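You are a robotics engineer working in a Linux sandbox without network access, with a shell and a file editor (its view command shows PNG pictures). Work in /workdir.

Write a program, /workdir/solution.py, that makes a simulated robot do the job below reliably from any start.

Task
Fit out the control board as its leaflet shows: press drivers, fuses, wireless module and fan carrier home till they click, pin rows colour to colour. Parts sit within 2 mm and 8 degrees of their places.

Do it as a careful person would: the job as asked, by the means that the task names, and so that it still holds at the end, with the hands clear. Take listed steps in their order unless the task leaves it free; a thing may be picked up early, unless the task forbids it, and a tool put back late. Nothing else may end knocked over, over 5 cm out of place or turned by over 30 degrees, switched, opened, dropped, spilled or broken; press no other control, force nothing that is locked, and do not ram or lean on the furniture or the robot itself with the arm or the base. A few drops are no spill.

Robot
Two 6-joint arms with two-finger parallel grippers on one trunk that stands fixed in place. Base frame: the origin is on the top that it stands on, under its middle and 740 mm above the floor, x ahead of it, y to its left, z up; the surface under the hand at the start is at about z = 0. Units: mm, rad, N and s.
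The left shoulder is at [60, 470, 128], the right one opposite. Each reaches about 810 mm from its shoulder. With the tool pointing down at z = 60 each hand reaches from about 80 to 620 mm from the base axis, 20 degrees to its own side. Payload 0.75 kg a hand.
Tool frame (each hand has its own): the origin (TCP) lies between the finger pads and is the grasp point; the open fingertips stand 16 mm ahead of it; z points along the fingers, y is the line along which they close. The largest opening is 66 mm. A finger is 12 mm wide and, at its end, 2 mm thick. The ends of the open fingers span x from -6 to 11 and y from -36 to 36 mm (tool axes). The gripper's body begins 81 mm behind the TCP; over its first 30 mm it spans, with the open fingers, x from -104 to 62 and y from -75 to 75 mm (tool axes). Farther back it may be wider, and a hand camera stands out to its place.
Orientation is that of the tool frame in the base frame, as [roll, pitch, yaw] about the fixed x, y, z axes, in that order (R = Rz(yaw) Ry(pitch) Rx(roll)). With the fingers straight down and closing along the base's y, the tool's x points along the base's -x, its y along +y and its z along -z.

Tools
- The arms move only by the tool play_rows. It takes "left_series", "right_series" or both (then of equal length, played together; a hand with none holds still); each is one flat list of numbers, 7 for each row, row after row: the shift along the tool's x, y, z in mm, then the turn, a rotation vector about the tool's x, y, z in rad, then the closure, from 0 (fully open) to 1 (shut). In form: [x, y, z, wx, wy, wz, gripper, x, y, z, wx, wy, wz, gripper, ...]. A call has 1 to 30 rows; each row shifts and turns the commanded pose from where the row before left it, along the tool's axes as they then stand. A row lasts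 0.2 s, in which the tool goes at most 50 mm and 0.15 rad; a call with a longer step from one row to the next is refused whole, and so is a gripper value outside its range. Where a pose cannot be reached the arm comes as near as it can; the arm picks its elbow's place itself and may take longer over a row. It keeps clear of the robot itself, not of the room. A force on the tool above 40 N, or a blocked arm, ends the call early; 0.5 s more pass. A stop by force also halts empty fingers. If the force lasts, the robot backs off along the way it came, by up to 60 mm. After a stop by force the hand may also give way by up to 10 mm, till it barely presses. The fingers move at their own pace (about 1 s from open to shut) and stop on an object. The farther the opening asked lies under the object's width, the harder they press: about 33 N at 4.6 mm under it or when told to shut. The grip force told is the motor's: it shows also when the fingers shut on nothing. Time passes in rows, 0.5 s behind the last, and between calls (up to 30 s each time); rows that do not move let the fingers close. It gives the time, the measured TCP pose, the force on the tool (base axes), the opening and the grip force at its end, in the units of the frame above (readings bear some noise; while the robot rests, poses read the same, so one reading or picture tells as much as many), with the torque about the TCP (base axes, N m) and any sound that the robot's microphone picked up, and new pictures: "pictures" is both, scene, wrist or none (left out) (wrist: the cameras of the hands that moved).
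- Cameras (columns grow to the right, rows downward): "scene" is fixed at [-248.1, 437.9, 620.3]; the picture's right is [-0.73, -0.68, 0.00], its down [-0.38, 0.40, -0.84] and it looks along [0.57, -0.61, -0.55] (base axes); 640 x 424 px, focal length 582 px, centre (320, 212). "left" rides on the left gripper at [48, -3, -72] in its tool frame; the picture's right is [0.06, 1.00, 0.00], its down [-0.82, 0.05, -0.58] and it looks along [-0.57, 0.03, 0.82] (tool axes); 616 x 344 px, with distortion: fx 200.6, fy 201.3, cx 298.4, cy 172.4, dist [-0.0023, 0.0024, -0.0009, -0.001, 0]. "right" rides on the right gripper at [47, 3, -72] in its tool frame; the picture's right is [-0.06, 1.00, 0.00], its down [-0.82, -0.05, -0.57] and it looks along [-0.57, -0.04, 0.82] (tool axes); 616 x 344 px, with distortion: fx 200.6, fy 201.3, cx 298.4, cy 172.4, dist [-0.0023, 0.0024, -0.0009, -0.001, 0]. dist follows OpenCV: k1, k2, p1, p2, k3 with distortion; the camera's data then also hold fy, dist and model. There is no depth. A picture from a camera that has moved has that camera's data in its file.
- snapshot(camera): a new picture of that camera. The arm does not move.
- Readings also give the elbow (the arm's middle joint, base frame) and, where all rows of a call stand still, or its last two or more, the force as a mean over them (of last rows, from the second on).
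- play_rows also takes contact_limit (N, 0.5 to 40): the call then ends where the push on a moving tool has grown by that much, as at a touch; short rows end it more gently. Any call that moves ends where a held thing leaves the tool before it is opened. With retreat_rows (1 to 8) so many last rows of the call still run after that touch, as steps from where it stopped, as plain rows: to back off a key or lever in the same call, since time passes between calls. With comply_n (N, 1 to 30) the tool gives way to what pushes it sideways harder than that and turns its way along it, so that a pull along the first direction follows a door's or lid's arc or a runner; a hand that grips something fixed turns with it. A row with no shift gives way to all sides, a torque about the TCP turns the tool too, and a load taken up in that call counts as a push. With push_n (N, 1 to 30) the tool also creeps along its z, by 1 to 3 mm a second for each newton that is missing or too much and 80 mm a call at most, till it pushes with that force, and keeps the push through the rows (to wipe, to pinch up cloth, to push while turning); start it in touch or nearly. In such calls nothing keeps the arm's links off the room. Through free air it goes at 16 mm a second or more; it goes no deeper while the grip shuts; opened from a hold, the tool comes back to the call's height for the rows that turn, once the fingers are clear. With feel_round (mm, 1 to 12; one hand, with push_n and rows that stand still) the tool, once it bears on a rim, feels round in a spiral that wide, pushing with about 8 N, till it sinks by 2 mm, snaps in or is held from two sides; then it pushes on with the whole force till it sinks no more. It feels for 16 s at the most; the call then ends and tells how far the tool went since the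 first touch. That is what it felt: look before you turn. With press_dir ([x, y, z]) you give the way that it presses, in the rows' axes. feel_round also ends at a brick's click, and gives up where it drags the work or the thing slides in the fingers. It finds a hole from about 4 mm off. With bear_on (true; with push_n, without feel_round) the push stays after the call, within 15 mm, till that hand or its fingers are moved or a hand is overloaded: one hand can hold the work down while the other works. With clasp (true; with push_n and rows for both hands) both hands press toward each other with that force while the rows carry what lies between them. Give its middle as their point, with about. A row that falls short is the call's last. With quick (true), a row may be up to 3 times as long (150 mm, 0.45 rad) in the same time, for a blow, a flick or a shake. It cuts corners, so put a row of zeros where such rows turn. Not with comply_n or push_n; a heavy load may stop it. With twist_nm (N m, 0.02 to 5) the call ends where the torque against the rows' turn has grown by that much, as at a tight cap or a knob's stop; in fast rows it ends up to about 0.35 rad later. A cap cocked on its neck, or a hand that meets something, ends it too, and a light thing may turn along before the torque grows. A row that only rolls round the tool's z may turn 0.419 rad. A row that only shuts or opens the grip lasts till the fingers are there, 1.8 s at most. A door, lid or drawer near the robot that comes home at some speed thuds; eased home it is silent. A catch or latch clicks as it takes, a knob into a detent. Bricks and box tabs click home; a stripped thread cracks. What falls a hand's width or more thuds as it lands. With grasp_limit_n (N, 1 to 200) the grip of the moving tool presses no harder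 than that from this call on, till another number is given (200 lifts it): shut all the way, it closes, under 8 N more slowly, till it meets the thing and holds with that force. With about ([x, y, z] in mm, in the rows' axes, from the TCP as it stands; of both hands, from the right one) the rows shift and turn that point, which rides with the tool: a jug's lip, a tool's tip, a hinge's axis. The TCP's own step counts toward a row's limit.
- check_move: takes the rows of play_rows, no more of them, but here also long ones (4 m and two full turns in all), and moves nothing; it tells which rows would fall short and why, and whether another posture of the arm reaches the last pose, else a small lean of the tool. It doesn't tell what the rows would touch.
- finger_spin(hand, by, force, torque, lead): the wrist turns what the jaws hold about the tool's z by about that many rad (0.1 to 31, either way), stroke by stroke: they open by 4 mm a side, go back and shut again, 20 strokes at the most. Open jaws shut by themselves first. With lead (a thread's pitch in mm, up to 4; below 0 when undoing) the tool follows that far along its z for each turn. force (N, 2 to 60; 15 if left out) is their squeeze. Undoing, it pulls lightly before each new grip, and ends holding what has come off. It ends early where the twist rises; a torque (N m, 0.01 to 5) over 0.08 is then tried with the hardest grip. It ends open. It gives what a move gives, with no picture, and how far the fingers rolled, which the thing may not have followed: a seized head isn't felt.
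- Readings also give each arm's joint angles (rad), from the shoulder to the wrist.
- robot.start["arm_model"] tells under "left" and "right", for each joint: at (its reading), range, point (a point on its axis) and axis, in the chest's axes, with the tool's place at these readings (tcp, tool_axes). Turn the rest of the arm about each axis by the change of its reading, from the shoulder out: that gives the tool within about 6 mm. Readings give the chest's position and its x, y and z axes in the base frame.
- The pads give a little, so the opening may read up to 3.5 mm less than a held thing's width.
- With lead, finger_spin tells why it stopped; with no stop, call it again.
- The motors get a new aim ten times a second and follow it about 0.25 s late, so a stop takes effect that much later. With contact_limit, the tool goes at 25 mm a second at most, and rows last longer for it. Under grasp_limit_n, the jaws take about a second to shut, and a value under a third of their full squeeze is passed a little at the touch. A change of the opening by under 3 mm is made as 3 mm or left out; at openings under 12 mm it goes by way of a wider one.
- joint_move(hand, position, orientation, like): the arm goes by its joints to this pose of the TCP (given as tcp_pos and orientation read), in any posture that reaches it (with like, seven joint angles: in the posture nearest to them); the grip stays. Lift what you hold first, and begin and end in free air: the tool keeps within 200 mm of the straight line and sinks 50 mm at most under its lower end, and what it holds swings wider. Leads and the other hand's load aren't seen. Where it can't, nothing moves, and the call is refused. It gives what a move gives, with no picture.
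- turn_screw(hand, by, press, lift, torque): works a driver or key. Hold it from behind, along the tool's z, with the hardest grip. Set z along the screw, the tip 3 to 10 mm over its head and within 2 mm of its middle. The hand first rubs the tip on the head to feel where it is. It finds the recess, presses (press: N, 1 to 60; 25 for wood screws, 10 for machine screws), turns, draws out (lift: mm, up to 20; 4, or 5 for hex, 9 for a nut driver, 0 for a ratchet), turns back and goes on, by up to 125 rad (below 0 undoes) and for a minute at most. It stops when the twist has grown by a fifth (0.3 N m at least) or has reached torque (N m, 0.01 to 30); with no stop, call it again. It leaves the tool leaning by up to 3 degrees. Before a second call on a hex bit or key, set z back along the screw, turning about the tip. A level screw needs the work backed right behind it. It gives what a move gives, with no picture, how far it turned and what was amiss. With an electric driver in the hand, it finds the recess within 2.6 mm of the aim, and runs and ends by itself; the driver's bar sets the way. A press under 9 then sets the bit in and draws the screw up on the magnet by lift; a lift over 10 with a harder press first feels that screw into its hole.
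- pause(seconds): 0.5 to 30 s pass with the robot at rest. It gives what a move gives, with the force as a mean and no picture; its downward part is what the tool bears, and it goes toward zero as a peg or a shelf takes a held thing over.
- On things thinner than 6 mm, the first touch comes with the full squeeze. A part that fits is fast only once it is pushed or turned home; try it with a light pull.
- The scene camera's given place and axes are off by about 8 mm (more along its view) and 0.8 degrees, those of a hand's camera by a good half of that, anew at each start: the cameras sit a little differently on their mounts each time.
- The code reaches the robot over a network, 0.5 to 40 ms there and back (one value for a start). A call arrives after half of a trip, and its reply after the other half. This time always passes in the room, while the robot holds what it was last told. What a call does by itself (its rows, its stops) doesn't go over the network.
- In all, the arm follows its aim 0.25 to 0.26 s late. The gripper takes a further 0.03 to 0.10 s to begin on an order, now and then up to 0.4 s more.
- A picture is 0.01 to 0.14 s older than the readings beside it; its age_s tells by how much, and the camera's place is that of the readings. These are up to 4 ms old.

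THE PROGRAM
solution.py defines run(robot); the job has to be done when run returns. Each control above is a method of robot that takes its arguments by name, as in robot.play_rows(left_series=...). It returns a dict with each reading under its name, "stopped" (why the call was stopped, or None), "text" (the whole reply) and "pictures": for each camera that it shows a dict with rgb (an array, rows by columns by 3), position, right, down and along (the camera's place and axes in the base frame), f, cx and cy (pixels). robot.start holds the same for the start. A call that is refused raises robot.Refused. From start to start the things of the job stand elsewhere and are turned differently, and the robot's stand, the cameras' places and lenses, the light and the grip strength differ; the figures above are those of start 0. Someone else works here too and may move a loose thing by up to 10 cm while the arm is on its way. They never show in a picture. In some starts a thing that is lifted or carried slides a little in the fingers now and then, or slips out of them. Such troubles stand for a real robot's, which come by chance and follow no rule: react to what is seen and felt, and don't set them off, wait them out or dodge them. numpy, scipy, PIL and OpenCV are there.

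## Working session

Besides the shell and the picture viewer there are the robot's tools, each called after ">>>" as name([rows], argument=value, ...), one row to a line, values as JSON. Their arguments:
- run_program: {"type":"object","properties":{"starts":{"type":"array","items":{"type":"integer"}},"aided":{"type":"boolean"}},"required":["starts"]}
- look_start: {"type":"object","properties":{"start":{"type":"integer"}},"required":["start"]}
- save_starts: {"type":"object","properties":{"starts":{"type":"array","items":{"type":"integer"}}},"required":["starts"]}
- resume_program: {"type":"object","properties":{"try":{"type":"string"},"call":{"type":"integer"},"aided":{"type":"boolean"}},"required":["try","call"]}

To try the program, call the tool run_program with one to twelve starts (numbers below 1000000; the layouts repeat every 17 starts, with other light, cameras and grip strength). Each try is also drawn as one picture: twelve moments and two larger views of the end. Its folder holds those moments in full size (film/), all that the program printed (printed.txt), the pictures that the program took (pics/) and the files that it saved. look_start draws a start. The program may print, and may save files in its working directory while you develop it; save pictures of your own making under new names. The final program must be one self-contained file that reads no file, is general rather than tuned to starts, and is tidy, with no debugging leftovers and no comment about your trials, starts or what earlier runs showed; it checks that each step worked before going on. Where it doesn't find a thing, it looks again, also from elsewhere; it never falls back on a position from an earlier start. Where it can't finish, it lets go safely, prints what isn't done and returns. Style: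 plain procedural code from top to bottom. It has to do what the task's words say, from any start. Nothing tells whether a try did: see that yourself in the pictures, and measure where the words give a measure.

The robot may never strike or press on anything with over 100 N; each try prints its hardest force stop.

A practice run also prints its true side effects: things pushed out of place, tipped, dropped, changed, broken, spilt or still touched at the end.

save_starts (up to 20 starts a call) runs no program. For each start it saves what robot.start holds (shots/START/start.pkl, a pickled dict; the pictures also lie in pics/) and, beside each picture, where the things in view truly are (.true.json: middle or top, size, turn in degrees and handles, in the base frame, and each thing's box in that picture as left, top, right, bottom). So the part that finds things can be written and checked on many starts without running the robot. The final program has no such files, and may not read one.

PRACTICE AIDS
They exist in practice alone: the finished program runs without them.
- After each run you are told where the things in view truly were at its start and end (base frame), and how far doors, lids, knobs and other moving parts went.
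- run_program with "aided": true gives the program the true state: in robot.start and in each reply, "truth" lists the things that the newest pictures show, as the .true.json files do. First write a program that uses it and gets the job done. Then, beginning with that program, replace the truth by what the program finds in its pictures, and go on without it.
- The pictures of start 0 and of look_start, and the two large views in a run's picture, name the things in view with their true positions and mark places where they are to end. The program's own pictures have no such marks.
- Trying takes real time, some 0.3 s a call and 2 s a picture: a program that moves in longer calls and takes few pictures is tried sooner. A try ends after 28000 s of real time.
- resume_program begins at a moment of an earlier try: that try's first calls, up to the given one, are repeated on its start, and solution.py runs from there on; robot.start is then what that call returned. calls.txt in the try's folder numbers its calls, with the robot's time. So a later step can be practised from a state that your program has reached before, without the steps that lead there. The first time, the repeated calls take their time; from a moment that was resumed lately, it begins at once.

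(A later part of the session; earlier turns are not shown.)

```bash
cd /workdir; cat src/d_fit.py src/e_find.py
```

```text
# ---------------------------------------------------------------- finding a pose by its colours

def softened(clue, soft):
    if soft != clue['soft']:
        maps = np.array([blur(each, soft) for each in clue['maps']])
        maps[:, [0, -1]] = maps[:, :, [0, -1]] = 0
        clue.update(soft=soft, softened=maps)
    return clue['softened']


def rate(clues, model, poses, soft=0, stride=1, share=False):
    """Sum of the clues over the pixels that the model covers at each pose.

    With share, also the number of those pixels that are in view."""
    points, normals = model['points'][::stride], model['normals'][::stride]
    total, count = np.zeros(len(poses)), np.zeros(len(poses))
    for clue, first in itertools.product(clues, range(0, len(poses), 400)):
        maps = softened(clue, soft)
        height, width = maps.shape[1:]
        T = clue['to_camera'] @ poses[first:first + 400]
        eye = -np.einsum('nji,nj->ni', T[:, :3, :3], T[:, :3, 3]).astype(np.float32)
        P = (clue['K'] @ T[:, :3]).astype(np.float32)
        u, v, z = (P[:, k, :3] @ points.T + P[:, k, 3:] for k in range(3))
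        z = 1 / np.maximum(z, 20)
        u, v = np.clip(u * z, 0, width - 1), np.clip(v * z, 0, height - 1)
        area = model['seen'][((eye - model['middle']) @ DIRECTIONS.T).argmax(1), ::stride]
        area = area * np.maximum(eye @ normals.T - (points * normals).sum(1), 0) * z * z * z
        rows = v + (model['colours'][::stride] * height).astype(np.float32)
        value = cv2.remap(maps.reshape(-1, width), u, rows, cv2.INTER_LINEAR)
        scale = stride * clue['K'][0, 0] ** 2
        total[first:first + 400] += (area * value).sum(1) * scale
        if share:
            count[first:first + 400] += (area * cv2.remap(clue['free'], u, v, cv2.INTER_LINEAR)).sum(1) * scale
    return (total, count) if share else total


def varied(T, middle, frame, steps):
    """T shifted and turned about the model's middle by each step, given in frame."""
    poses = np.tile(np.eye(4), (len(steps), 1, 1))
    poses[:, :3, :3] = Rotation.from_rotvec(np.radians(steps[:, 3:]) @ frame.T).as_matrix() @ T[:3, :3]
    poses[:, :3, 3] = apply(T, middle) + steps[:, :3] @ frame.T - poses[:, :3, :3] @ middle
    return poses


def climb(clues, model, T, spread, softs, frame=np.eye(3), trust=None):
    """Improve a pose by drawing ever closer around the best draws; trust weighs each pose."""
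    mean, shape = np.zeros(6), np.eye(6)
    for soft in softs:
        draws = mean + link['random'].standard_normal((120, 6)) @ np.linalg.cholesky(shape).T
        poses = varied(T, model['middle'], frame, draws * spread)
        score = rate(clues, model, poses, soft, 2 if soft > 1 else 1)
        score += 0.01 * np.abs(score.max()) * ((trust(poses) if trust else 0) - 0.3 * (draws ** 2).sum(1))
        best = draws[np.argsort(-score)[:15]]
        shape = 0.3 * shape + 0.7 * ((best - mean).T @ (best - mean)) / len(best) + 1e-4 * np.eye(6)
        mean = best[:10].mean(0)
    return varied(T, model['middle'], frame, mean[None] * spread)[0]


def distinct(poses, scores, count, distance, angle):
    """The best poses that differ from each other."""
    chosen = []
    for T in poses[np.argsort(-scores)[:400]]:
        if len(chosen) < count and all((np.array(apart(T, U)) > [distance, angle]).any() for U in chosen):
            chosen.append(T)
    return chosen


def spread_out(model, rests, xs, ys, yaws):
    """The model resting in each way at each place with each yaw."""
    turns = np.array([turn('z', yaw) @ R for R in rests for yaw in yaws])
    places = np.array(list(itertools.product(xs, ys, [0.0])))
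    poses = np.tile(np.eye(4), (len(turns), len(places), 1, 1))
    poses[..., :3, :3] = turns[:, None]
    poses[..., :3, 3] = places - (turns @ model['middle'])[:, None]
    poses[..., 2, 3] = -(turns[:, 2] @ corners_of(model['boxes']).reshape(-1, 3).T).min(1)[:, None]
    return poses.reshape(-1, 4, 4)


# ---------------------------------------------------------------- refining a pose by its edges

def shrink(image, fine):
    return cv2.resize(image, (image.shape[1] // fine, image.shape[0] // fine), interpolation=cv2.INTER_AREA)


def painted(seen, group, free, fine):
    """The groups of faces in the colours that suit the picture best, before what lies around."""
    def mean(image):
        image = cv2.resize(image, group.shape[::-1], interpolation=cv2.INTER_NEAREST).reshape(-1, 3)
        return np.stack([np.bincount(group.ravel(), image[:, k] * weight) for k in range(3)], 1) / count

    weight = cv2.resize(free, group.shape[::-1], interpolation=cv2.INTER_NEAREST).ravel()
    count = np.bincount(group.ravel(), weight)[:, None] + 1e-3
    outside = shrink((group == 0).astype(np.float32), fine)
    clear = ((blur(outside, 1.1) > 0.97) * free + np.float32(1e-6))[..., None]
    around = np.dstack([seen * clear, clear])
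    around = blur(around, 2.0) + 1e-3 * cv2.blur(cv2.blur(around, (15, 15)), (15, 15))
    around = around[..., :3] / around[..., 3:]
    colours = mean(seen).astype(np.float32)
    for _ in range(4):
        colours[0], used = 0, colours
        drawn = blur(shrink(colours[group], fine) + around * outside[..., None], 0.7)
        colours = np.clip(colours + 1.2 * mean(np.clip(seen - drawn, -40, 40)), 0, 255).astype(np.float32)
    return drawn, used, around


def edge_terms(view, model, T, soft, free):
    """Rows of the least squares problem for a step of the model at T (camera frame)."""
    win, fine = window(view, model, T, 6), 2
    if min(win[2:] - win[:2]) < 8:
        return np.zeros((1, 6)), np.ones(1), None
    face, depth = render(view, model, T, win, fine)
    seen, free = cut(view['rgb'], win).astype(np.float32), cut(free, win).astype(np.float32)
    drawn, colours, around = painted(seen, model['group'][face], free, fine)
    miss, drawn = (blur(a, soft) - 0.9 * blur(a, 2.5 + 2 * soft) for a in ((seen - drawn) * free[..., None], drawn))
    du, dv = cv2.Sobel(drawn, -1, 1, 0, ksize=1) / 2, cv2.Sobel(drawn, -1, 0, 1, ksize=1) / 2
    steep = (du * du + dv * dv).sum(2)
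    depth = cv2.erode(depth[1::2, 1::2].copy(), np.ones((int(2 * soft + 3) * 2 + 1,) * 2, np.uint8))
    allowed = (8 / (1 + soft)) ** 2 + blur(steep, 1 + soft) * (0.5 + soft) ** 2
    weight = free * (depth < 5e3) / (1 + blur((miss * miss).sum(2), 1 + soft) / allowed)
    use = (weight > 0.02) & (steep > 2 / (1 + soft) ** 2)
    ray, z, root = rays(view, win, 1)[use], depth[use][:, None], np.sqrt(weight[use])[:, None]
    gu, gv = du[use] * view['K'][0, 0] * root / z, dv[use] * view['K'][1, 1] * root / z
    slope = np.stack([gu, gv, -gu * ray[:, :1] - gv * ray[:, 1:2]], -1) @ T[:3, :3]
    J = -np.concatenate([slope, np.cross(apply(inv(T), ray * z)[:, None], slope)], -1)
    return J.reshape(-1, 6), (miss[use] * root).ravel(), dict(win=win, use=use, root=root, colours=colours, around=around)


def clear_of(view, names):
    """1 where neither fingers nor these things are seen."""
    mask = unhidden(view)
    for name in names:
        T = inv(camera_of(view)) @ things[name]['pose']
        for corners in corners_of(model_of(name)['boxes'] + np.r_[[-1.2] * 3, [1.2] * 3, 0]):
            fill_hull(mask, view['K'], apply(T, corners))
    return mask


def refine(views, model, T, softs=(1.5, 0.7, 0.7, 0, 0, 0), leeway=(8, 8, 8, 20, 20, 20), masks=None,
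           ground=None):
    """The pose, held within leeway (mm and degrees, model axes), whose edges suit the pictures best.

    The last picture tells the place; the other cameras may stand a little beside their readings.
    With a ground, the model is drawn to rest on it."""
    def stiffness(sigma):
        return np.diag(1 / (np.array(sigma) * np.r_[[1.0] * 3, [np.pi / 180] * 3]) ** 2)

    first, n = T, len(views)
    masks = masks or [unhidden(view) for view in views]
    loose = [stiffness([0.8] * 3 + [0.4] * 3)] * (n - 1) + [stiffness([0.02] * 6)]
    cameras, offsets = [inv(camera_of(view)) for view in views], np.zeros((n, 6))
    for soft in softs:
        A, b = np.zeros((n + 1, 6, n + 1, 6)), np.zeros((n + 1, 6))
        A[n, :, n], b[n] = stiffness(leeway), stiffness(leeway) @ between(T, first)
        for i, view in enumerate(views):
            J, miss, _ = edge_terms(view, model, cameras[i] @ nudge(T, offsets[i]), soft, masks[i])
            noise = 8 * (1 + soft) ** 2 * (miss @ miss + 50) / max(len(miss), 1)
            for j, k in itertools.product((i, n), repeat=2):
                A[j, :, k] += J.T @ J / noise + (loose[i] if j == k == i else 0)
            b[[i, n]] += 1.2 * J.T @ miss / noise
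            b[i] -= loose[i] @ offsets[i]
        if ground is not None:
            points = np.vstack([model['points'], model['hull']])
            heights = apply(T, points)[:, 2] - on_map(ground, apply(T, points))
            slope = np.r_[T[2, :3], np.cross(points[heights < heights.min() + 1].mean(0), T[2, :3])]
            A[n, :, n] += np.outer(slope, slope) / 0.5 ** 2
            b[n] -= slope * np.clip(heights.min(), -3, 3) / 0.5 ** 2
        step = np.linalg.solve(A.reshape(6 * n + 6, -1), b.ravel()).reshape(-1, 6)
        T, offsets = nudge(T, step[n]), offsets + step[:n]
    return T


# ---------------------------------------------------------------- calibration

def calibrate_mount(hand, views):
    """Shift the camera on its mount till the open fingers' outline lies on that in the pictures."""
    grey = blur(np.mean([view['rgb'].mean(2) for view in views], 0).astype(np.float32), 0.7)
    K, to_camera, half = views[0]['K'], inv(arms[hand]['mount']), views[0]['gap'][hand] / 2
    points, normals = [], []
    for sign in (1, -1):
        edges = [([7.0, 0.15, 16], [-0.1, 0.15, 16], -1), ([-2.3, 0.35, 14], [-17.8, 4.65, -29], -1),
                 ([8.9, 2.3, 14], [14.8, 15.8, -16], 1)]
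        for a, b, outward in edges:
            line = (np.linspace(a, b, 16) + [0, half, 0]) * [1, sign, 1]
            along = unit(np.diff(pixels(K, apply(to_camera, line[[0, -1]])), axis=0)[0])
            points.append(line)
            normals.append(np.tile(outward * sign * np.array([along[1], -along[0]]), (16, 1)))
    points, normals, best = np.vstack(points), np.vstack(normals), np.zeros(3)
    for pitch, count, reach, image in ((0.8, 29, 2.0, np.log(grey + 20)), (0.25, 13, 1.2, grey), (0.06, 11, 1.0, grey)):
        shifts = best + np.array(list(itertools.product(spaced(count, pitch), repeat=3))) * [1, 1, 2]
        uv = pixels(K, apply(to_camera, points - shifts[:, None]))
        outer, inner = (cv2.remap(image, (uv + side * normals).astype(np.float32), None, cv2.INTER_CUBIC,
                                  borderMode=cv2.BORDER_REPLICATE) for side in (reach, -reach))
        best = shifts[(outer - inner).sum(1).argmax()]
    arms[hand]['mount'] = arms[hand]['first mount'] = shift(*best) @ arms[hand]['mount']


def sighting(view, name, T, mask):
    """Points of a fixed thing at T and their pixels, or None where too little of it is seen."""
    model, T = model_of(name), inv(camera_of(view)) @ T
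    points = model['points'][model['normals'][:, 2] > 0.5].astype(float)
    uv = pixels(view['K'], apply(T, points))
    shown = cv2.remap(mask, uv[None].astype(np.float32), None, cv2.INTER_NEAREST)[0] > 0
    if shown.mean() < 0.4:
        return None
    pick = np.nonzero(shown)[0][::shown.sum() // 20]
    return dict(name=name, hand=view['hand'], q=view['q'][view['hand']], K=view['K'], points=points[pick], uv=uv[pick])


def calibrate_arms(sightings):
    """Joint offsets, camera turns and places of the fixed things that suit all sightings."""
    names = sorted({seen['name'] for seen in sightings})
    tip = shift(3.5, 0, 16)

    def adopt(x):
        for i, arm in enumerate(arms.values()):
            arm['offsets'] = x[9 * i:9 * i + 6]
            arm['mount'] = tip @ pose(rot(x[9 * i + 6:9 * i + 9])) @ inv(tip) @ arm['first mount']
        for name, (px, py, yaw) in zip(names, x[18:].reshape(-1, 3)):
            things[name]['pose'] = pose(rot([0, 0, yaw]), [px, py, 0])

    def misses(x):
        adopt(x)
        rows = [x[:18] / np.tile([0.02, 0.01, 0.01, 0.05, 0.03, 0.04, 0.006, 0.006, 0.006], 2)]
        for seen in sightings:
            T = inv(tool_at(seen['hand'], seen['q']) @ arms[seen['hand']]['mount']) @ things[seen['name']]['pose']
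            miss = (pixels(seen['K'], apply(T, seen['points'])) - seen['uv']).ravel()
            seen['miss'] = np.sqrt(np.mean(miss ** 2))
            rows.append(miss / np.sqrt(1 + seen['miss'] / 0.7))
        return np.concatenate(rows)

    start = [np.r_[arm['offsets'], 0, 0, 0] for arm in arms.values()]
    start += [np.r_[things[name]['pose'][:2, 3], rotvec(things[name]['pose'][:3, :3])[2]] for name in names]
    misses(least_squares(misses, np.concatenate(start), method='lm', xtol=1e-5).x)
# ---------------------------------------------------------------- the table as a map

CELL, MAP_LOW, MAP_SHAPE = 2.0, np.array([-120.0, -680.0]), (420, 680)
UNSEEN = 105.0      # height taken for what no picture shows to be lower


def height_map(names):
    """Height of the top of these things in each cell."""
    heights = np.zeros(MAP_SHAPE, np.float32)
    hulls = [corners for name in names for corners in apply(things[name]['pose'], corners_of(model_of(name)['boxes']))]
    for corners in sorted(hulls, key=lambda each: each[:, 2].max()):
        outline = cv2.convexHull(((corners[:, 1::-1] - MAP_LOW[::-1]) * 8 / CELL).astype(np.int32))
        cv2.fillConvexPoly(heights, outline, float(corners[:, 2].max()), shift=3)
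    return heights


def on_map(grid, points):
    cells = np.clip(np.round((points[..., :2] - MAP_LOW) / CELL).astype(int), 0, np.array(MAP_SHAPE) - 1)
    return grid[cells[..., 0], cells[..., 1]]


def from_above(view, image, z):
    """An image of this view laid on the map at height z."""
    plane = np.array([[0, CELL, MAP_LOW[0]], [CELL, 0, MAP_LOW[1]], [0, 0, z], [0, 0, 1]])
    H = view['K'] @ inv(camera_of(view))[:3] @ plane
    depth = H[2, 0] * np.arange(MAP_SHAPE[1]) + H[2, 1] * np.arange(MAP_SHAPE[0])[:, None] + H[2, 2]
    laid = cv2.warpPerspective(image.astype(np.float32), H, MAP_SHAPE[::-1], flags=cv2.INTER_LINEAR | cv2.WARP_INVERSE_MAP)
    return laid * (depth > 20)


def disc(radius):
    return cv2.getStructuringElement(cv2.MORPH_ELLIPSE, (2 * int(radius / CELL) + 1,) * 2)


def hover(model, poses, ground):
    """How far the model is above the ground at each pose."""
    points = np.vstack([model['points'][::5], model['hull']]) @ poses[:, :3, :3].transpose(0, 2, 1)
    points += poses[:, None, :3, 3]
    return (points[..., 2] - on_map(ground, points)).min(1)


def ground_map():
    """Heights on which a loose part may rest, a little inside the edges of board and tray."""
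    return cv2.erode(height_map(['board', 'tray']), disc(2))


def map_clutter(views):
    """Heights of all that is neither table nor a known thing: no picture shows the table behind it."""
    levels = [60, 45, 30, 20, 12, 6]
    free = np.zeros((len(levels),) + MAP_SHAPE, bool)
    for view in views:
        known = clear_of(view, things) == 0
        plain = blur(np.maximum(likeness(view, whole(view))[TABLE], known), 1.0) * unhidden(view)
        free |= np.array([from_above(view, plain, z) > 0.6 for z in levels])
    heights = np.full(MAP_SHAPE, UNSEEN, np.float32)
    for z, seen in zip(levels, free):
        heights[seen] = z if z > levels[-1] else 0
    link['clutter'] = cv2.morphologyEx(heights, cv2.MORPH_OPEN, disc(4))


# ---------------------------------------------------------------- finding the things

PARTS = ('blue', 'gold', 'red', 'yellow', 'module')


def merit(clues, model, T):
    """Sum of the clues for this pose, and their mean less what is left unexplained around it."""
    total, count = rate(clues, model, T[None], share=True)
    rims = [np.zeros(1)]
    for clue in clues:
        outside = np.ones(clue['free'].shape, np.uint8)
        fill_hull(outside, clue['K'], apply(clue['to_camera'] @ T, model['hull']))
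        away = cv2.distanceTransform(outside, cv2.DIST_L2, 3)
        rims.append(clue['maps'][TABLE][(away > 2) & (away < 7) & (clue['free'] > 0)])
    return total[0], total[0] / (count[0] + 30) + 0.5 * min(np.concatenate(rims).mean() + 0.25, 0)


def middle_of(name):
    return apply(things[name]['pose'], model_of(name)['middle'])


def rough_clues(views, known=()):
    return [clue_from(view, whole(view), known) for view in map(halved, views)]


def find_large(clues, kind, xs, ys, yaws):
    """The best pose of a large thing that stands on the table."""
    model, poses = models[kind], spread_out(models[kind], [np.eye(3)], xs, ys, yaws)
    poses = distinct(poses, rate(clues, model, poses, 3, 16), 3, 40, 45)
    poses = np.array([climb(clues, model, T, [10, 10, 0.1, 0.1, 0.1, 8], [3, 3, 1.5, 1.5, 1.5]) for T in poses])
    return poses[rate(clues, model, poses, 1.5).argmax()]


def find_leaflets(views):
    for name in ('leaflet', 'second leaflet'):
        clues = rough_clues(views, things)
        T = find_large(clues, 'leaflet', np.arange(480, 800, 15), np.arange(-400, 600, 30), (-10, 0, 10))
        if merit(clues, models['leaflet'], T)[1] > 0.3:
            things[name] = dict(kind='leaflet', pose=T)


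def nearest_views(views, point, count):
    """The pictures that show this place largest, clear of the fingers."""
    def size(view):
        p = apply(inv(camera_of(view)), point)
        uv = (pixels(view['K'], p) + 12 * np.array([[1, 1], [1, -1], [-1, 1], [-1, -1]])).astype(np.float32)
        return cv2.remap(unhidden(view), uv[None], None, cv2.INTER_NEAREST).mean() * (p[2] > 30) / (p @ p)

    sizes = np.array([size(view) for view in views])
    return [views[i] for i in np.argsort(sizes)[-count:] if sizes[i] > 0]


def oddness(views, z):
    """For each cell at height z, the share of the pictures in which table and known things fail to explain it."""
    odd, weights = np.zeros(MAP_SHAPE, np.float32), np.zeros(MAP_SHAPE, np.float32)
    for view in views:
        weight = unhidden(view) * (250 / np.linalg.norm(rays(view, whole(view), 1), axis=2) / camera_of(view)[2, 3]) ** 2
        strange = 1 - usualness(likeness(view, whole(view)), backdrop(view, whole(view), things))
        odd += from_above(view, strange * weight, z)
        weights += from_above(view, weight, z)
    return (odd + 0.03) / (weights + 0.06)


def find_carrier(views):
    """Look for a bar of the carrier's size that stands out at the height of its deck."""
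    odd = blur(oddness(views, 31), 2.5)
    poses = spread_out(models['carrier'], [np.eye(3)], np.arange(60, 560, 10), np.arange(-560, 400, 10), np.arange(0, 180, 10))
    lines = [on_map(odd, np.c_[np.full(9, x), spaced(9, 20), np.zeros(9), np.ones(9)] @ poses.transpose(0, 2, 1)).mean(1)
             for x in (-45, -10, 10, 45)]
    scores = np.minimum(lines[1], lines[2]) - np.maximum(lines[0], lines[3])
    found = [follow_carrier(nearest_views(views, T[:3, 3], 3), T, list(things))
             for T in distinct(poses, scores, 2, 30, 180) if nearest_views(views, T[:3, 3], 1)]
    for T, (_, quality) in sorted(found, key=lambda each: each[1][1]):
        if quality > 0.15:
            things['fan carrier'] = dict(kind='carrier', pose=T, quality=quality)


def follow_carrier(views, T, known):
    model, clues = models['carrier'], clues_around(views, T[:3, 3], 120, known)
    T = refine(views, model, climb(clues, model, T, [5, 5, 5, 2, 2, 3], [3, 3, 1.5, 1.5, 1.5, 0]))
    return T, merit(clues, model, T)


def first_guesses(clues, kind, point, ground, reach):
    """The best few resting poses near point, and the best one's score."""
    model = models[kind]
    steps = spaced(2 * int(reach / 4) + 1, 4.0)
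    poses = spread_out(model, model['rests'], point[0] + steps, point[1] + steps, np.arange(0, 360, 20))
    poses[:, 2, 3] -= np.minimum(hover(model, poses, ground), 0)
    scores = rate(clues, model, poses, 1.5, 4)
    return distinct(poses, scores, 6, 10, 35), scores.max()


def locate(views, clues, kind, guesses, ground):
    """The pose, from among these guesses, of a loose part, with its merit."""
    def resting(poses):
        return -np.minimum((hover(model, poses, ground) / 0.8) ** 2, 25)

    model = models[kind]
    found = np.array([climb(clues, model, T, [2, 2, 1.5, 8, 8, 10], [1.5] * 3 + [0] * 3, trust=resting) for T in guesses])
    found = [climb(clues, model, T, [1, 1, 1, 5, 5, 5], [0] * 5, trust=resting)
             for T in distinct(found, rate(clues, model, found), 3, 4, 20)]
    found = np.array([refine(views, model, T, ground=ground) for T in found])
    merits = np.array([merit(clues, model, T) for T in found])
    best = (merits[:, 0] + 0.01 * np.abs(merits[:, 0].max()) * resting(found)).argmax()
    return found[best], merits[best]


def odd_spots(views, count):
    """Places where something of a part's size stands out from the table and the known things."""
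    low, high = (blur(odd ** 3, 2.5) - 1.4 * blur(odd ** 3, 9) for odd in (oddness(views, 9), oddness(views, 22)))
    hidden = (link['clutter'] == UNSEEN) | (height_map(things) > 60)
    odd = np.maximum(low, 0.9 * high) * (blur(hidden.astype(np.float32), 14) < 0.25)
    cells = np.argwhere((odd == cv2.dilate(odd, disc(12))) & (odd > 0.03))
    cells = cells[np.argsort(-odd[tuple(cells.T)])[:count]]
    return np.c_[cells * CELL + MAP_LOW, np.where(low > 0.9 * high, 9.0, 20.0)[tuple(cells.T)]]


def find_parts(views, wanted):
    """Give each of these names a part of its kind that the pictures show."""
    known, ground, found = list(things), ground_map(), []
    map_clutter(views)
    for point in odd_spots(views, len(wanted) + 6):
        near = nearest_views(views, point, 3)
        clues = clues_around(near, point, 34, known)
        starts = {kind: first_guesses(clues, kind, point, ground, 5) for kind in PARTS}
        for kind in sorted(PARTS, key=lambda each: -starts[each][1])[:2]:
            if starts[kind][1] > 0:
                found.append((kind, *locate(near, clues, kind, starts[kind][0], ground)))
    taken = []
    for kind, T, (total, quality) in sorted(found, key=lambda each: -each[2][0] * abs(each[2][1])):
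        middle = apply(T, models[kind]['middle'])
        names = [name for name in wanted if name not in things and JOBS[name][0] == kind]
        if quality > 0.08 and all(np.linalg.norm(middle - other) > 12 for other in taken):
            taken.append(middle)
            things.update({name: dict(kind=kind, pose=T, quality=quality) for name in names[:1]})
    map_clutter(views)
```

```bash
cd /workdir; cat src/f_plan.py src/g_survey.py src/h_work.py
```

```text
# ---------------------------------------------------------------- ways

TIP = shift(3.5, 0, 16)     # between the ends of the fingers
BODY = np.array([[x * scale, y * scale, z] for z, scale in ((-81, 0.5), (-81, 1), (-120, 1), (-160, 0.7), (-230, 0.5))
                 for x, y in ((62, 0), (62, 35), (40, 75), (0, 75), (-40, 75), (-70, 50), (-104, 35), (-104, 0))])
BODY = np.vstack([BODY, BODY * [1, -1, 1]])


def obstacles(skip=()):
    """Height maps of all but these things, grown for the fingers (tight, roomy) and for the hand."""
    heights = np.maximum(height_map([name for name in things if name not in skip]), link['clutter'])
    for x, y, radius in ((0, 0, 45), (60, 470, 80), (60, -470, 80)):
        cell = ((np.array([x, y]) - MAP_LOW) / CELL).astype(int)
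        cv2.circle(heights, (int(cell[1]), int(cell[0])), int(radius / CELL), 400, -1)
    return [cv2.dilate(heights, disc(radius)) for radius in (2, 6, 16)]


def finger_points(gap):
    corners = np.concatenate([finger_corners(gap, sign) for sign in (1, -1)], axis=1)
    points = np.vstack([np.linspace(near, far, count) for near, far, count in zip(corners, corners[1:], (11, 4, 4))])
    return np.vstack([points, (points + np.roll(points, 2, axis=1)) / 2 * [1, 0, 1] + points * [0, 1, 0]]).reshape(-1, 3)


def headroom(poses, points, heights):
    """Least height over the map of these points at each pose."""
    placed = points @ poses[:, :3, :3].transpose(0, 2, 1) + poses[:, None, :3, 3]
    return (placed[..., 2] - on_map(heights, placed)).min(1)


def room_for(hand, poses, maps):
    """Least height of the hand and its load over the obstacles at each pose."""
    points, load = np.vstack([BODY, finger_points(arms[hand]['gap'])]), arms[hand]['holds']
    if load:
        points = np.vstack([points, apply(load['pose'], models[load['kind']]['points'][::10])])
    return headroom(np.array(poses), points, maps[2])


def backed(T, distance):
    return T @ shift(0, 0, -distance)


def travel(hand, T, **options):
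    """Go to T by the shortest way that clears everything."""
    def drawn_back(U, lift, tuck):
        return shift(*(tuck * unit([60 - U[0, 3], 470 * SIDE[hand] - U[1, 3], 0]) + lift * UP)) @ U

    maps, here, ways = obstacles(), tool_at(hand), []
    enough = min(20, room_for(hand, [here, T], maps).min() - 1)
    for lift, tuck in itertools.product((0, 40, 90, 150), (0, 70, 150)):
        level = max(here[2, 3], T[2, 3]) + lift
        via = [drawn_back(U, share * (level - U[2, 3]), share * tuck) for U, share in
               ((here, 0.3), (here, 1), (T, 1), (T, 0.3))] if lift else []
        if all(joint_room(hand, U) > 0.02 for U in via) and (lift or not tuck):
            stations = [joints_for(hand, U) for U in via + [T]]
            qs = [q for a, b in zip([arms[hand]['q']] + stations, stations)
                  for q in np.linspace(a, b, 2 + int(np.abs(b - a).max() / 0.06))]
            room = room_for(hand, [tool_at(hand, q) for q in qs], maps).min()
            ways.append((max(enough - room, 0), lift + tuck, stations))
            if room >= enough:
                break
    lack, _, stations = min(ways, key=lambda each: each[:2])
    if lack > 20:
        raise Setback('no free way')
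    reply = swing(hand, stations, **options)
    if apart(tool_at(hand), T)[0] > 15:
        raise Setback('the %s hand did not get there' % hand)
    return reply


def park(hand):
    T = pose(turn('y', 180), [200, 330 * SIDE[hand], 200])
    if apart(tool_at(hand), T)[0] > 30:
        travel(hand, T)


# ---------------------------------------------------------------- grips

# Closing axis, height of the middle on the part, width, how far the fingertips pass the middle, use:
# 'seat' from the part's top, 'pass' from elsewhere so that the top stays free, 'move' only to move it.
DRIVER_GRIPS = [(1, 11, 11.2, 4, 'seat'), (0, 11, 14.9, 4, 'seat'), (0, 1.5, 20.3, 4.5, 'pass'),
                (1, 1.5, 15.3, 5, 'pass'), (0, 11, 14.9, 3, 'move'), (2, 5.5, 23, 3, 'move')]
FUSE_GRIPS = [(0, 7, 4.85, 4, 'seat'), (1, 6, 19, 1.2, 'pass'), (0, 6, 4.85, 3, 'move'), (2, 3, 18.5, 1.2, 'move')]
GRIPS = dict(blue=DRIVER_GRIPS, gold=DRIVER_GRIPS, red=FUSE_GRIPS, yellow=FUSE_GRIPS,
             module=[(1, 3, 20.2, 2, 'seat'), (0, 3, 25.4, 2, 'seat'), (0, 2, 25.4, 5, 'pass'), (1, 2, 20.2, 5, 'pass')],
             carrier=[(1, 37, 39.8, 3, 'seat'), (0, 32, 43.8, 3, 'seat')])


def grips_on(kind, T=None):
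    """Ways to hold a part: from its top, and from above as it lies at T."""
    for rank, (axis, height, width, depth, use) in enumerate(GRIPS[kind]):
        closing = np.eye(3)[axis]
        if use == 'seat':
            ways = [(lean, rot(np.radians(lean) * closing) @ -UP) for lean in ((0,) if T is None else (0, 15, -15, 28, -28))]
        elif T is not None and abs(T[2, axis]) < 0.6:
            down = unit(T[2, axis] * closing - T[2, :3])
            ways = [(lean, rot(np.radians(lean) * closing) @ down) for lean in (0, 12, -12, 25, -25, 38, -38)]
        else:
            continue
        for (lean, way), flip, less in itertools.product(ways, (1, -1), (0,) if T is None else (0, 0.35, 0.7)):
            if T is None or T[2, :3] @ way < -0.7:
                tool = pose(axes(way, flip * closing), height * UP + depth * (1 - less) * way) @ inv(TIP)
                yield dict(tool=tool, axis=axis, width=width, use='move' if use == 'pass' and way[2] < -0.3 else use,
                           cost=rank + abs(lean) / 8 + 3 * less * depth)


def grip_cost(hand, grip, T, maps, spare):
    """How awkward it is to come down into this grip, opened by spare on each side; inf if it cannot be done."""
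    tool = T @ grip['tool']
    poses = np.array([backed(tool, distance) for distance in (0, 8, 20, 45)])
    reach = min(joint_room(hand, U) for U in poses[[0, -1]])
    fingers = np.vstack([finger_points(grip['width'] + 2 * spare), finger_points(grip['width'])[:8]])
    body = headroom(poses, BODY, maps[2]).min()
    if reach < 0.03 or body < -6 or headroom(poses, fingers, maps[0]).min() < 1:
        return np.inf
    return (grip['cost'] + 4 * (headroom(poses[:1], fingers, maps[1])[0] < 1) + max(15 - body, 0) / 3
            + 20 * max(0.2 - reach, 0) + 2 * (5 - spare))


def meetings(left, right, place):
    """Poses of a part at place in which the two hands can hold it by these grips, with their costs."""
    span = unit(left[:3, 2] - right[:3, 2])
    down = left[:3, 2] + right[:3, 2]
    own = axes(down if np.linalg.norm(down) > 0.2 else left[:3, 0], span)
    for azimuth, lean, roll in itertools.product((0, 25, -25, 50, -50), (0, -25, 25), (0, 15, -15)):
        T = pose(turn('z', azimuth) @ turn('y', lean) @ turn('x', roll) @ axes(-UP, [0, -1, 0]) @ own.T, place)
        reach = min(joint_room('left', T @ left), joint_room('right', T @ right), joint_room('right', T @ backed(right, 45)))
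        if reach > 0.1:
            yield 10 * max(0.5 - reach, 0) + (abs(azimuth) + abs(lean) + abs(roll)) / 40, T
# ---------------------------------------------------------------- looking round

# Camera places for the first look: x, y, and the side and steepness from which the camera looks.
LOOKS = {'left': [(200, 100, 180, 75), (300, 220, 90, 75), (300, 300, 30, 75), (400, 160, 0, 90), (350, -20, 0, 90)],
         'right': [(200, -40, 180, 90), (300, -330, 180, 75), (300, -220, 130, 75), (300, -220, 90, 75), (400, -160, 0, 90)]}


def look_round():
    views = []
    for hand in SIDE:
        park(OTHER[hand])
        for x, y, azimuth, elevation in LOOKS[hand]:
            T = looking_at(hand, (x, y, 250), 0, azimuth, elevation)
            views.append(view_from(travel(hand, T, pictures='wrist'), hand))
    return views


def look_closely(hand, point, distance, sides, count):
    """Pictures of point from the first of these sides that the hand can get to."""
    views, maps = [], obstacles()
    for azimuth, elevation in sides:
        T = looking_at(hand, point, distance, azimuth, elevation, 15)
        if len(views) < count and joint_room(hand, T) > 0.1 and room_for(hand, [T], maps)[0] > 20:
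            park(OTHER[hand])
            views.append(view_from(travel(hand, T, pictures='wrist'), hand))
    return views


def sightings_in(views):
    found = []
    for view, name in itertools.product(views, ('board', 'tray')):
        model, T, mask = models[name], things[name]['pose'], unhidden(view)
        if sighting(view, name, T, mask):
            clues = rough_clues([view])
            T = refine([view], model, climb(clues, model, T, [12, 12, 8, 2, 2, 4], [3, 3, 2, 2, 1.1, 1.1, 1.1, 0]))
            if merit(clues, model, T)[1] > 0.3:
                found.append(sighting(view, name, T, mask))
    return [seen for seen in found if seen]


def find_loose_things(views):
    """Find anew all that is not yet seated."""
    wanted = [name for name in JOBS if not things.get(name, {}).get('seated')]
    for name in wanted:
        things.pop(name, None)
    if 'fan carrier' in wanted:
        find_carrier(views)
    find_parts(views, [name for name in wanted if name != 'fan carrier'])


def survey():
    """Calibrate the arms on board and tray, and find everything."""
    link['clutter'] = np.zeros(MAP_SHAPE, np.float32)
    views = look_round()
    for hand in SIDE:
        own = [view for view in views if view['hand'] == hand]
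        calibrate_mount(hand, own)
        arms[hand]['table'] = table_colour(own)
    clues = rough_clues(views)
    for name in ('board', 'tray'):
        things[name] = dict(kind=name, pose=find_large(clues, name, np.arange(150, 470, 20), np.arange(-340, 300, 20),
                                                      np.arange(-60, 61, 15)))
    del clues
    sightings = sightings_in(views)
    calibrate_arms(sightings)
    find_leaflets(views)
    map_clutter(views)
    close = look_closely('right', things['board']['pose'][:3, 3], 180,
                         [(180, 50), (270, 60), (90, 80), (225, 80), (135, 65), (315, 70), (180, 80)], 4)
    close += look_closely('left', things['tray']['pose'][:3, 3], 180,
                          [(180, 50), (90, 60), (0, 80), (135, 80), (45, 70), (225, 70), (180, 80)], 4)
    calibrate_arms(sightings + sightings_in(close))
    find_loose_things(views + close)
# ---------------------------------------------------------------- picking up

def others(name):
    return [other for other in things if other != name]


def relocate(name, views):
    """Find the loose thing again in these close pictures."""
    thing, point = things[name], middle_of(name)
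    if thing['kind'] == 'carrier':
        T, (_, quality) = follow_carrier(views, thing['pose'], others(name))
    else:
        clues, ground = clues_around(views, point, 36, others(name)), ground_map()
        guesses = [thing['pose']] + first_guesses(clues, thing['kind'], point, ground, 8)[0]
        T, (_, quality) = locate(views, clues, thing['kind'], guesses, ground)
    print('   relocate', name, np.round(between(thing['pose'], T) * [1, 1, 1, 57, 57, 57], 1), round(quality, 2))
    if quality < 0.1:
        raise Setback('it is not where it was')
    thing.update(pose=T, quality=quality)


def best_grip(hand, name, uses, near=None):
    """The least awkward grip for one of these uses, or None; near is a tool pose to stay close to."""
    T, maps, best = things[name]['pose'], obstacles([name]), dict(total=np.inf)
    for grip in sorted(grips_on(things[name]['kind'], T), key=lambda each: each['cost']):
        for spare in (5, 2.5):
            if grip['use'] in uses and grip['cost'] < best['total']:
                total = grip_cost(hand, grip, T, maps, spare) + 1.5 * ((grip['tool'][2, 0] < -0.5) and grip['use'] == 'pass')
                total += 0 if near is None else apart(near, T @ grip['tool'])[1] / 25
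                best = min(best, dict(grip, spare=spare, total=total), key=lambda each: each['total'])
    return best if best['total'] < np.inf else None


def open_to(hand, gap):
    """The fingers go to this gap during the next move."""
    arms[hand]['grip'] = float(np.clip(1 - gap / 66.0, 0, 1))


def close_on(hand, name, grip, T):
    """Shut the fingers on a thing at T."""
    set_gap(hand, 0, 1)
    print('   gap', hand, arms[hand]['gap'], grip['width'], arms[hand]['squeeze'], arms[hand]['force'])
    arms[hand]['holds'] = dict(grip, name=name, kind=JOBS[name][0], pose=inv(tool_at(hand)) @ T)


def see_load(hand, views):
    """Measure how the thing sits in the hand."""
    load = arms[hand]['holds']
    model, T = models[load['kind']], tool_at(hand) @ load['pose']
    clues = clues_around(views, apply(T, model['middle']), model['radius'] + 12, list(things))
    frame = tool_at(hand)[:3, :3]
    T = climb(clues, model, T, [1.5, 0.5, 1.5, 2, 5, 2], [1.5, 1.5, 0, 0, 0], frame)
    T = refine(views, model, T, leeway=(1.5, 1.5, 1.5, 4, 4, 4))
    new = inv(tool_at(hand)) @ T
    D = new @ inv(load['pose'])
    print('   load', hand, np.round(apply(new, model['middle']) - apply(load['pose'], model['middle']), 1),
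          np.round(np.degrees(rotvec(D[:3, :3])), 1), np.round(merit(clues, model, T), 2), 'gap', arms[hand]['gap'])
    load['pose'] = new


def pick(hand, name, uses):
    park(OTHER[hand])
    views, grip = [], None
    for distance in (65, 28, 0):
        grip = best_grip(hand, name, uses, tool_at(hand) if grip else None)
        if not grip:
            raise Setback('no way to grip it')
        T = things[name]['pose'] @ grip['tool']
        print('   grip', grip['use'], grip['axis'], round(grip['total'], 1), grip['spare'], T[:3, 2].round(2))
        open_to(hand, grip['width'] + 2 * grip['spare'])
        if distance:
            views.append(view_from(travel(hand, backed(T, distance), pictures='wrist'), hand))
            relocate(name, views)
    glide(hand, backed(T, 3), 8)
    settle(hand, T)
    print('   at', between(T, tool_at(hand)).round(2), arms[hand]['force'])
    close_on(hand, name, grip, things.pop(name)['pose'])
    see_load(hand, [view_from(glide(hand, backed(T, 45), pictures='wrist'), hand)])


# ---------------------------------------------------------------- from hand to hand

def free_spots(radius):
    """Places on the bare table that both hands reach, the roomiest first."""
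    room = cv2.distanceTransform((obstacles()[0] < 1).astype(np.uint8), cv2.DIST_L2, 3) * CELL
    spots = np.array(list(itertools.product(np.arange(130, 440, 15), np.arange(-90, 120, 15), [0.0])))
    cost = np.maximum(radius - on_map(room, spots), 0) + np.hypot(spots[:, 0] - 230, spots[:, 1]) / 15
    return spots[np.argsort(cost)]


def plan_meeting(load):
    """The part's pose and the right hand's grip for the hand-over."""
    left, maps, plans = inv(load['pose']), obstacles(), []
    for grip in grips_on(load['kind']):
        if grip['axis'] != load['axis']:
            for cost, T in meetings(left, grip['tool'], free_spots(40)[0] + 60 * UP):
                room = min(headroom(np.array([T @ left, T @ grip['tool']]), BODY, maps[2]).min(), 25)
                plans.append((cost + (25 - room) / 15 + grip['cost'], shift(0, 0, 25 - room) @ T, grip))
    if not plans:
        raise Setback('the hands cannot meet')
    return min(plans, key=lambda each: each[0])[1:]


def hand_over():
    load = arms['left']['holds']
    T, grip = plan_meeting(load)
    travel('left', T @ inv(load['pose']))
    print('   meet', T[:3, 3], tool_at('left')[:3, 2], (T @ grip['tool'])[:3, 2], arms['left']['q'], joints_for('right', T @ grip['tool']))
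    open_to('right', grip['width'] + 10)
    views = [snap('left')]
    see_load('left', views)
    views.append(view_from(travel('right', backed(tool_at('left') @ load['pose'] @ grip['tool'], 50), pictures='wrist'), 'right'))
    see_load('left', views)
    views.append(view_from(glide('right', backed(tool_at('left') @ load['pose'] @ grip['tool'], 18), pictures='wrist'), 'right'))
    see_load('left', views)
    T = tool_at('left') @ load['pose']
    glide('right', backed(T @ grip['tool'], 3), 8)
    settle('right', T @ grip['tool'])
    print('   at', between(T @ grip['tool'], tool_at('right')).round(2), arms['right']['force'])
    close_on('right', load['name'], grip, T)
    set_gap('left', load['width'] + 14, 1)
    arms['left']['holds'] = None
    view = view_from(glide('left', backed(tool_at('left'), 40), pictures='wrist'), 'left')
    see_load('right', [view, snap('right')])
    park('left')


# ---------------------------------------------------------------- pressing home

def see_board(view, hand=None):
    """The board's pose as this picture shows it."""
    mask = clear_of(view, [name for name in things if name in JOBS])
    load = arms[hand]['holds'] if hand else None
    if load:
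        for corners in corners_of(models[load['kind']]['boxes'] + np.r_[[-1.5] * 3, [1.5] * 3, 0]):
            fill_hull(mask, view['K'], apply(inv(arms[hand]['mount']) @ load['pose'], corners))
    T = refine([view], models['board'], things['board']['pose'], leeway=(3, 3, 3, 1, 1, 1), masks=[mask])
    print('   board', (between(things['board']['pose'], T) * [1, 1, 1, 57, 57, 57]).round(2))
    return T


def line_up(name):
    load, board = arms['right']['holds'], things['board']['pose']
    place = shift(*JOBS[name][1:])
    if load['kind'] in ('red', 'yellow', 'carrier'):
        place = max((place, place @ pose(turn('z', 180))), key=lambda each: joint_room('right', board @ each @ inv(load['pose'])))
    for height in (30, 10):
        T = board @ place @ shift(0, 0, height) @ inv(load['pose'])
        view = view_from((travel if height > 20 else glide)('right', T, pictures='wrist'), 'right')
        see_load('right', [view])
        board = see_board(view, 'right')
    return board @ place
```

```bash
cd /workdir; echo ------; cat solution.py; echo ------; cat dev/devrun.py; echo ------; cat dev/common.py; echo -----; cat dev/sh.py; echo ----; cat dev/t9.py; ls dev runs
```

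```text
------
import sys; sys.path[:0]=['/workdir','/workdir/dev']
from devrun import *
def tr(r,name='blue motor driver'):
    t=[x for x in r.get('truth') or [] if x['name']==name and x['centre'][1]<-80]
    return [(x['centre'],x['yaw'],x['tilt']) for x in t]
def snd(r): return [l for l in r['text'].split('\n') if not l.startswith(('left_','right_','chest','time','right joints','left joints'))]
def run(robot):
    build_models(); R=load_state(robot,'/workdir/runs/011_start0/state_lined.pkl')
    load=arms['right']['holds']; goal=pickle.load(open('/workdir/runs/011_start0/goal.pkl','rb'))
    still=lambda n:[backward('right',arms['right']['aim'])]*n
    where=lambda:between(goal,tool_at('right')@load['pose'])[:3]
    pin=apply(load['pose'],[0,0,-6])
    for dx,dy,mode in ((0,0,0),(1,0,0),(-1,0,0),(1.7,0,0),(-1.7,0,0),(0,1,0),(0,-1,0),(0,1.7,0),(0,-1.7,0),(2,0,1),(0,2,1),(-1.5,-1.5,1)):
        at=lambda z:goal@shift(dx,dy,z)@inv(load['pose'])
        glide('right',at(30)); glide('right',at(8),8); a=where(); trim('right',at(8),pin,0.35,5); b=where()
        if mode==0:
            q=arms['right']['q']; way=joints_for('right',shift(0,0,4-b[2])@tool_at('right'))-q; aim=backward('right',arms['right']['aim'])
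            r=play('right',[aim+way*k/3 for k in(1,2,3)]); c=where()
            r=play('right',[aim+way+np.array([0,.015,.004,0,0,0])*k/2 for k in(1,2)])
        else: c=''; r=play('right',still(5),push_n=9,feel_round=3)
        print((dx,dy),a,b,c,'->',where(),arms['right']['force'],snd(r),r['stopped'])
------
import sys; sys.path[:0]=['/workdir','/workdir/dev']
import sol
from sol import *
from wrap import Logged
import pickle,time
np.set_printoptions(precision=2,suppress=True,linewidth=170)
def save_state(tag):
    R=link['robot']; pickle.dump((arms,things,link['clutter'],R.n-1),open(f'state_{tag}.pkl','wb')); print('STATE',tag,'call',R.n-1)
def load_state(robot,path):
    R=Logged(robot); a,t,c,n=pickle.load(open(path,'rb')); link.update(robot=R,random=np.random.default_rng(0),clutter=c); arms.update(a); things.update(t); note_readings(robot.start); return R
def show(truth=None):
    for n in things:
        T=things[n]['pose']; print('  ',n,middle_of(n),'tilt %.0f'%np.degrees(np.arccos(T[2,2])),'q %.2f'%things[n].get('quality',0))
------
import sys; sys.path[:0]=['/workdir','/workdir/dev']
import sol
from sol import *
import pickle,types,time,os,json
from wrap import load
np.set_printoptions(precision=2,suppress=True,linewidth=170)
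RUNS=['007_start0','007_start3']+['008_start%d'%s for s in(4,5,6,8,9,13,14,16)]
def tile(ims,cols,name):
    h=max(i.shape[0] for i in ims); w=max(i.shape[1] for i in ims)
    ims=[cv2.copyMakeBorder(np.ascontiguousarray(i),0,h-i.shape[0],0,w-i.shape[1],cv2.BORDER_CONSTANT) for i in ims]
    while len(ims)%cols: ims.append(np.zeros_like(ims[0]))
    cv2.imwrite(name,np.vstack([np.hstack(ims[i:i+cols]) for i in range(0,len(ims),cols)]))
def open_run(run):
    L=load(f'/workdir/runs/{run}/log.pkl'); begin(types.SimpleNamespace(start=L[0]['r'])); V=[]
    for e in L[1:]:
        if 'left_tcp_pos' in e['r']: note_readings(e['r'])
        for h in e['r'].get('pictures') or {}:
            if h in SIDE: v=view_from(e['r'],h); v['tag']=e['tag']; v['n']=e['n']; V.append(v)
    return L,V
def overlay(view,model,T,sc=3,pad=10,win=None,label=''):
    win=window(view,model,T,pad) if win is None else win
    if win[2]-win[0]<2 or win[3]-win[1]<2: return np.zeros((10,10,3),np.uint8)
    lab,z=render(view,model,T,win,sc)
    im=cv2.resize(np.ascontiguousarray(view['rgb'][win[1]:win[3],win[0]:win[2],::-1]),None,fx=sc,fy=sc,interpolation=cv2.INTER_CUBIC)
    e=np.zeros(lab.shape,bool); e[:,:-1]|=lab[:,1:]!=lab[:,:-1]; e[:-1]|=lab[1:]!=lab[:-1]
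    im[e]=(im[e]*0.45+np.array([255,255,0])*0.55).astype(np.uint8); im=np.ascontiguousarray(im[::-1,::-1])
    cv2.putText(im,label,(2,12),0,0.4,(0,255,255),1); return im
def open_state(run,tag='survey'):
    L,V=open_run(run); a,t,c,n=pickle.load(open(f'/workdir/runs/{run}/state_{tag}.pkl','rb')); arms.update(a); things.update(t); link['clutter']=c
    return L,V
def jac(hand,q):
    T=forward(hand,q); R=T[:3,:3]; cols=[]
    for k in range(6):
        s=between(T,forward(hand,q+1e-5*np.eye(6)[k]))/1e-5; cols.append(np.r_[R@s[:3]/1000,R@s[3:]])
    return np.array(cols).T
-----
import sys; sys.path[:0]=['/workdir/dev']
from wrap import load
import cv2,numpy as np
# sh.py out cols scale x0,y0,x1,y1 run:sel,sel ...
out=sys.argv[1]; cols=int(sys.argv[2]); sc=float(sys.argv[3]); x0,y0,x1,y1=map(int,sys.argv[4].split(',')); ims=[]
for a in sys.argv[5:]:
    run,sels=a.split(':'); L=load(f'/workdir/runs/{run}/log.pkl')
    for sel in sels.split(','):
        for e in L:
            if sel==str(e['n']) or sel==e['tag'] or ('-' in sel and sel[0].isdigit() and int(sel.split('-')[0])<=e['n']<=int(sel.split('-')[1])):
                for c,p in (e['r'].get('pictures') or {}).items():
                    im=p['rgb'][::-1,::-1,::-1] if c!='scene' else p['rgb'][:,:,::-1]
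                    im=cv2.resize(np.ascontiguousarray(im[y0:y1,x0:x1]),None,fx=sc,fy=sc,interpolation=cv2.INTER_CUBIC if sc>=1 else cv2.INTER_AREA)
                    cv2.putText(im,f"{run[4:].replace('start','s')} {e['n']} {e['tag']} {c[0]}",(4,14),0,0.45,(0,255,255),1); ims.append(im)
h=max(i.shape[0] for i in ims); w=max(i.shape[1] for i in ims)
ims=[cv2.copyMakeBorder(i,0,h-i.shape[0],0,w-i.shape[1],cv2.BORDER_CONSTANT) for i in ims]
while len(ims)%cols: ims.append(np.zeros_like(ims[0]))
cv2.imwrite(out,np.vstack([np.hstack(ims[i:i+cols]) for i in range(0,len(ims),cols)]))
----
from common import *
build_models(); ims=[]
for run in sys.argv[1:] or RUNS:
    L,V=open_run(run); a,th,s=pickle.load(open(f'/workdir/dev/cal_{run}.pkl','rb')); arms.update(a); things.update(th); del s
    truth=L[0]['r']['truth']; del L; V=[v for v in V if v['tag']=='survey']; t=time.time()
    find_leaflets(V); t1=time.time(); find_carrier(V); t2=time.time(); map_clutter(V); spots=odd_spots(V,15); find_parts(V,list(JOBS)[:7]); t3=time.time(); map_clutter(V); t4=time.time()
    print(run,'%.1f %.1f %.1f %.1f'%(t1-t,t2-t1,t3-t2,t4-t3),'missing',[n for n in JOBS if n not in things])
    o=[]
    for n in things:
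        if n in('board','tray'): continue
        x=min(truth,key=lambda x:np.linalg.norm(middle_of(n)-x['centre'])); T=things[n]['pose']
        o.append('%s:%s %.0f t%.0f/%d q%.2f'%(things[n]['kind'],x['name'][:3],np.linalg.norm(middle_of(n)-x['centre']),np.degrees(np.arccos(T[2,2])),x['tilt'],things[n].get('quality',0)))
    print('   ',' | '.join(o))
    H=height_map(things); im=np.dstack([np.clip(H*5,0,255),np.clip(H,0,255),np.clip(link['clutter']*2.4,0,255)]).astype(np.uint8)
    for p in spots: cv2.circle(im,tuple(((p[:2]-MAP_LOW)/CELL).astype(int)[::-1].tolist()),8,(0,255,0),1)
    ims.append(im[::-1,::-1][:,60:])
tile(ims[:9],3,'/workdir/v/a.png')
import resource; print('mem',resource.getrusage(0).ru_maxrss/1e3)
dev:
__pycache__
base.py
board1.pkl
board2.pkl
board3.pkl
cal_007_start0.pkl
cal_007_start3.pkl
cal_008_start13.pkl
cal_008_start14.pkl
cal_008_start16.pkl
cal_008_start4.pkl
cal_008_start5.pkl
cal_008_start6.pkl
cal_008_start8.pkl
cal_008_start9.pkl
calib1.py
col0.py
collect1.py
common.py
devrun.py
eng.py
fing0.py
fing1.py
fitboard0.py
fitboard1.py
fitboard2.py
fm0r.npy
gcal.py
items_a.pkl
items_all.pkl
items_car.pkl
par.pkl
rect.py
sfit.py
sh.py
shapefit.py
shapes.py
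t1.py
t10.py
t11.py
t12.py
t13.py
t2.py
t3.py
t4.py
t5.py
t6.py
t7.py
t8.py
t9.py
wrap.py

runs:
002_start1
003_start0
004_start0
005_start0
006_start0
007_start0
007_start3
008_start13
008_start14
008_start16
008_start4
008_start5
008_start6
008_start8
008_start9
009_start0
009_start14
010_start0
011_start0
012_start0
```

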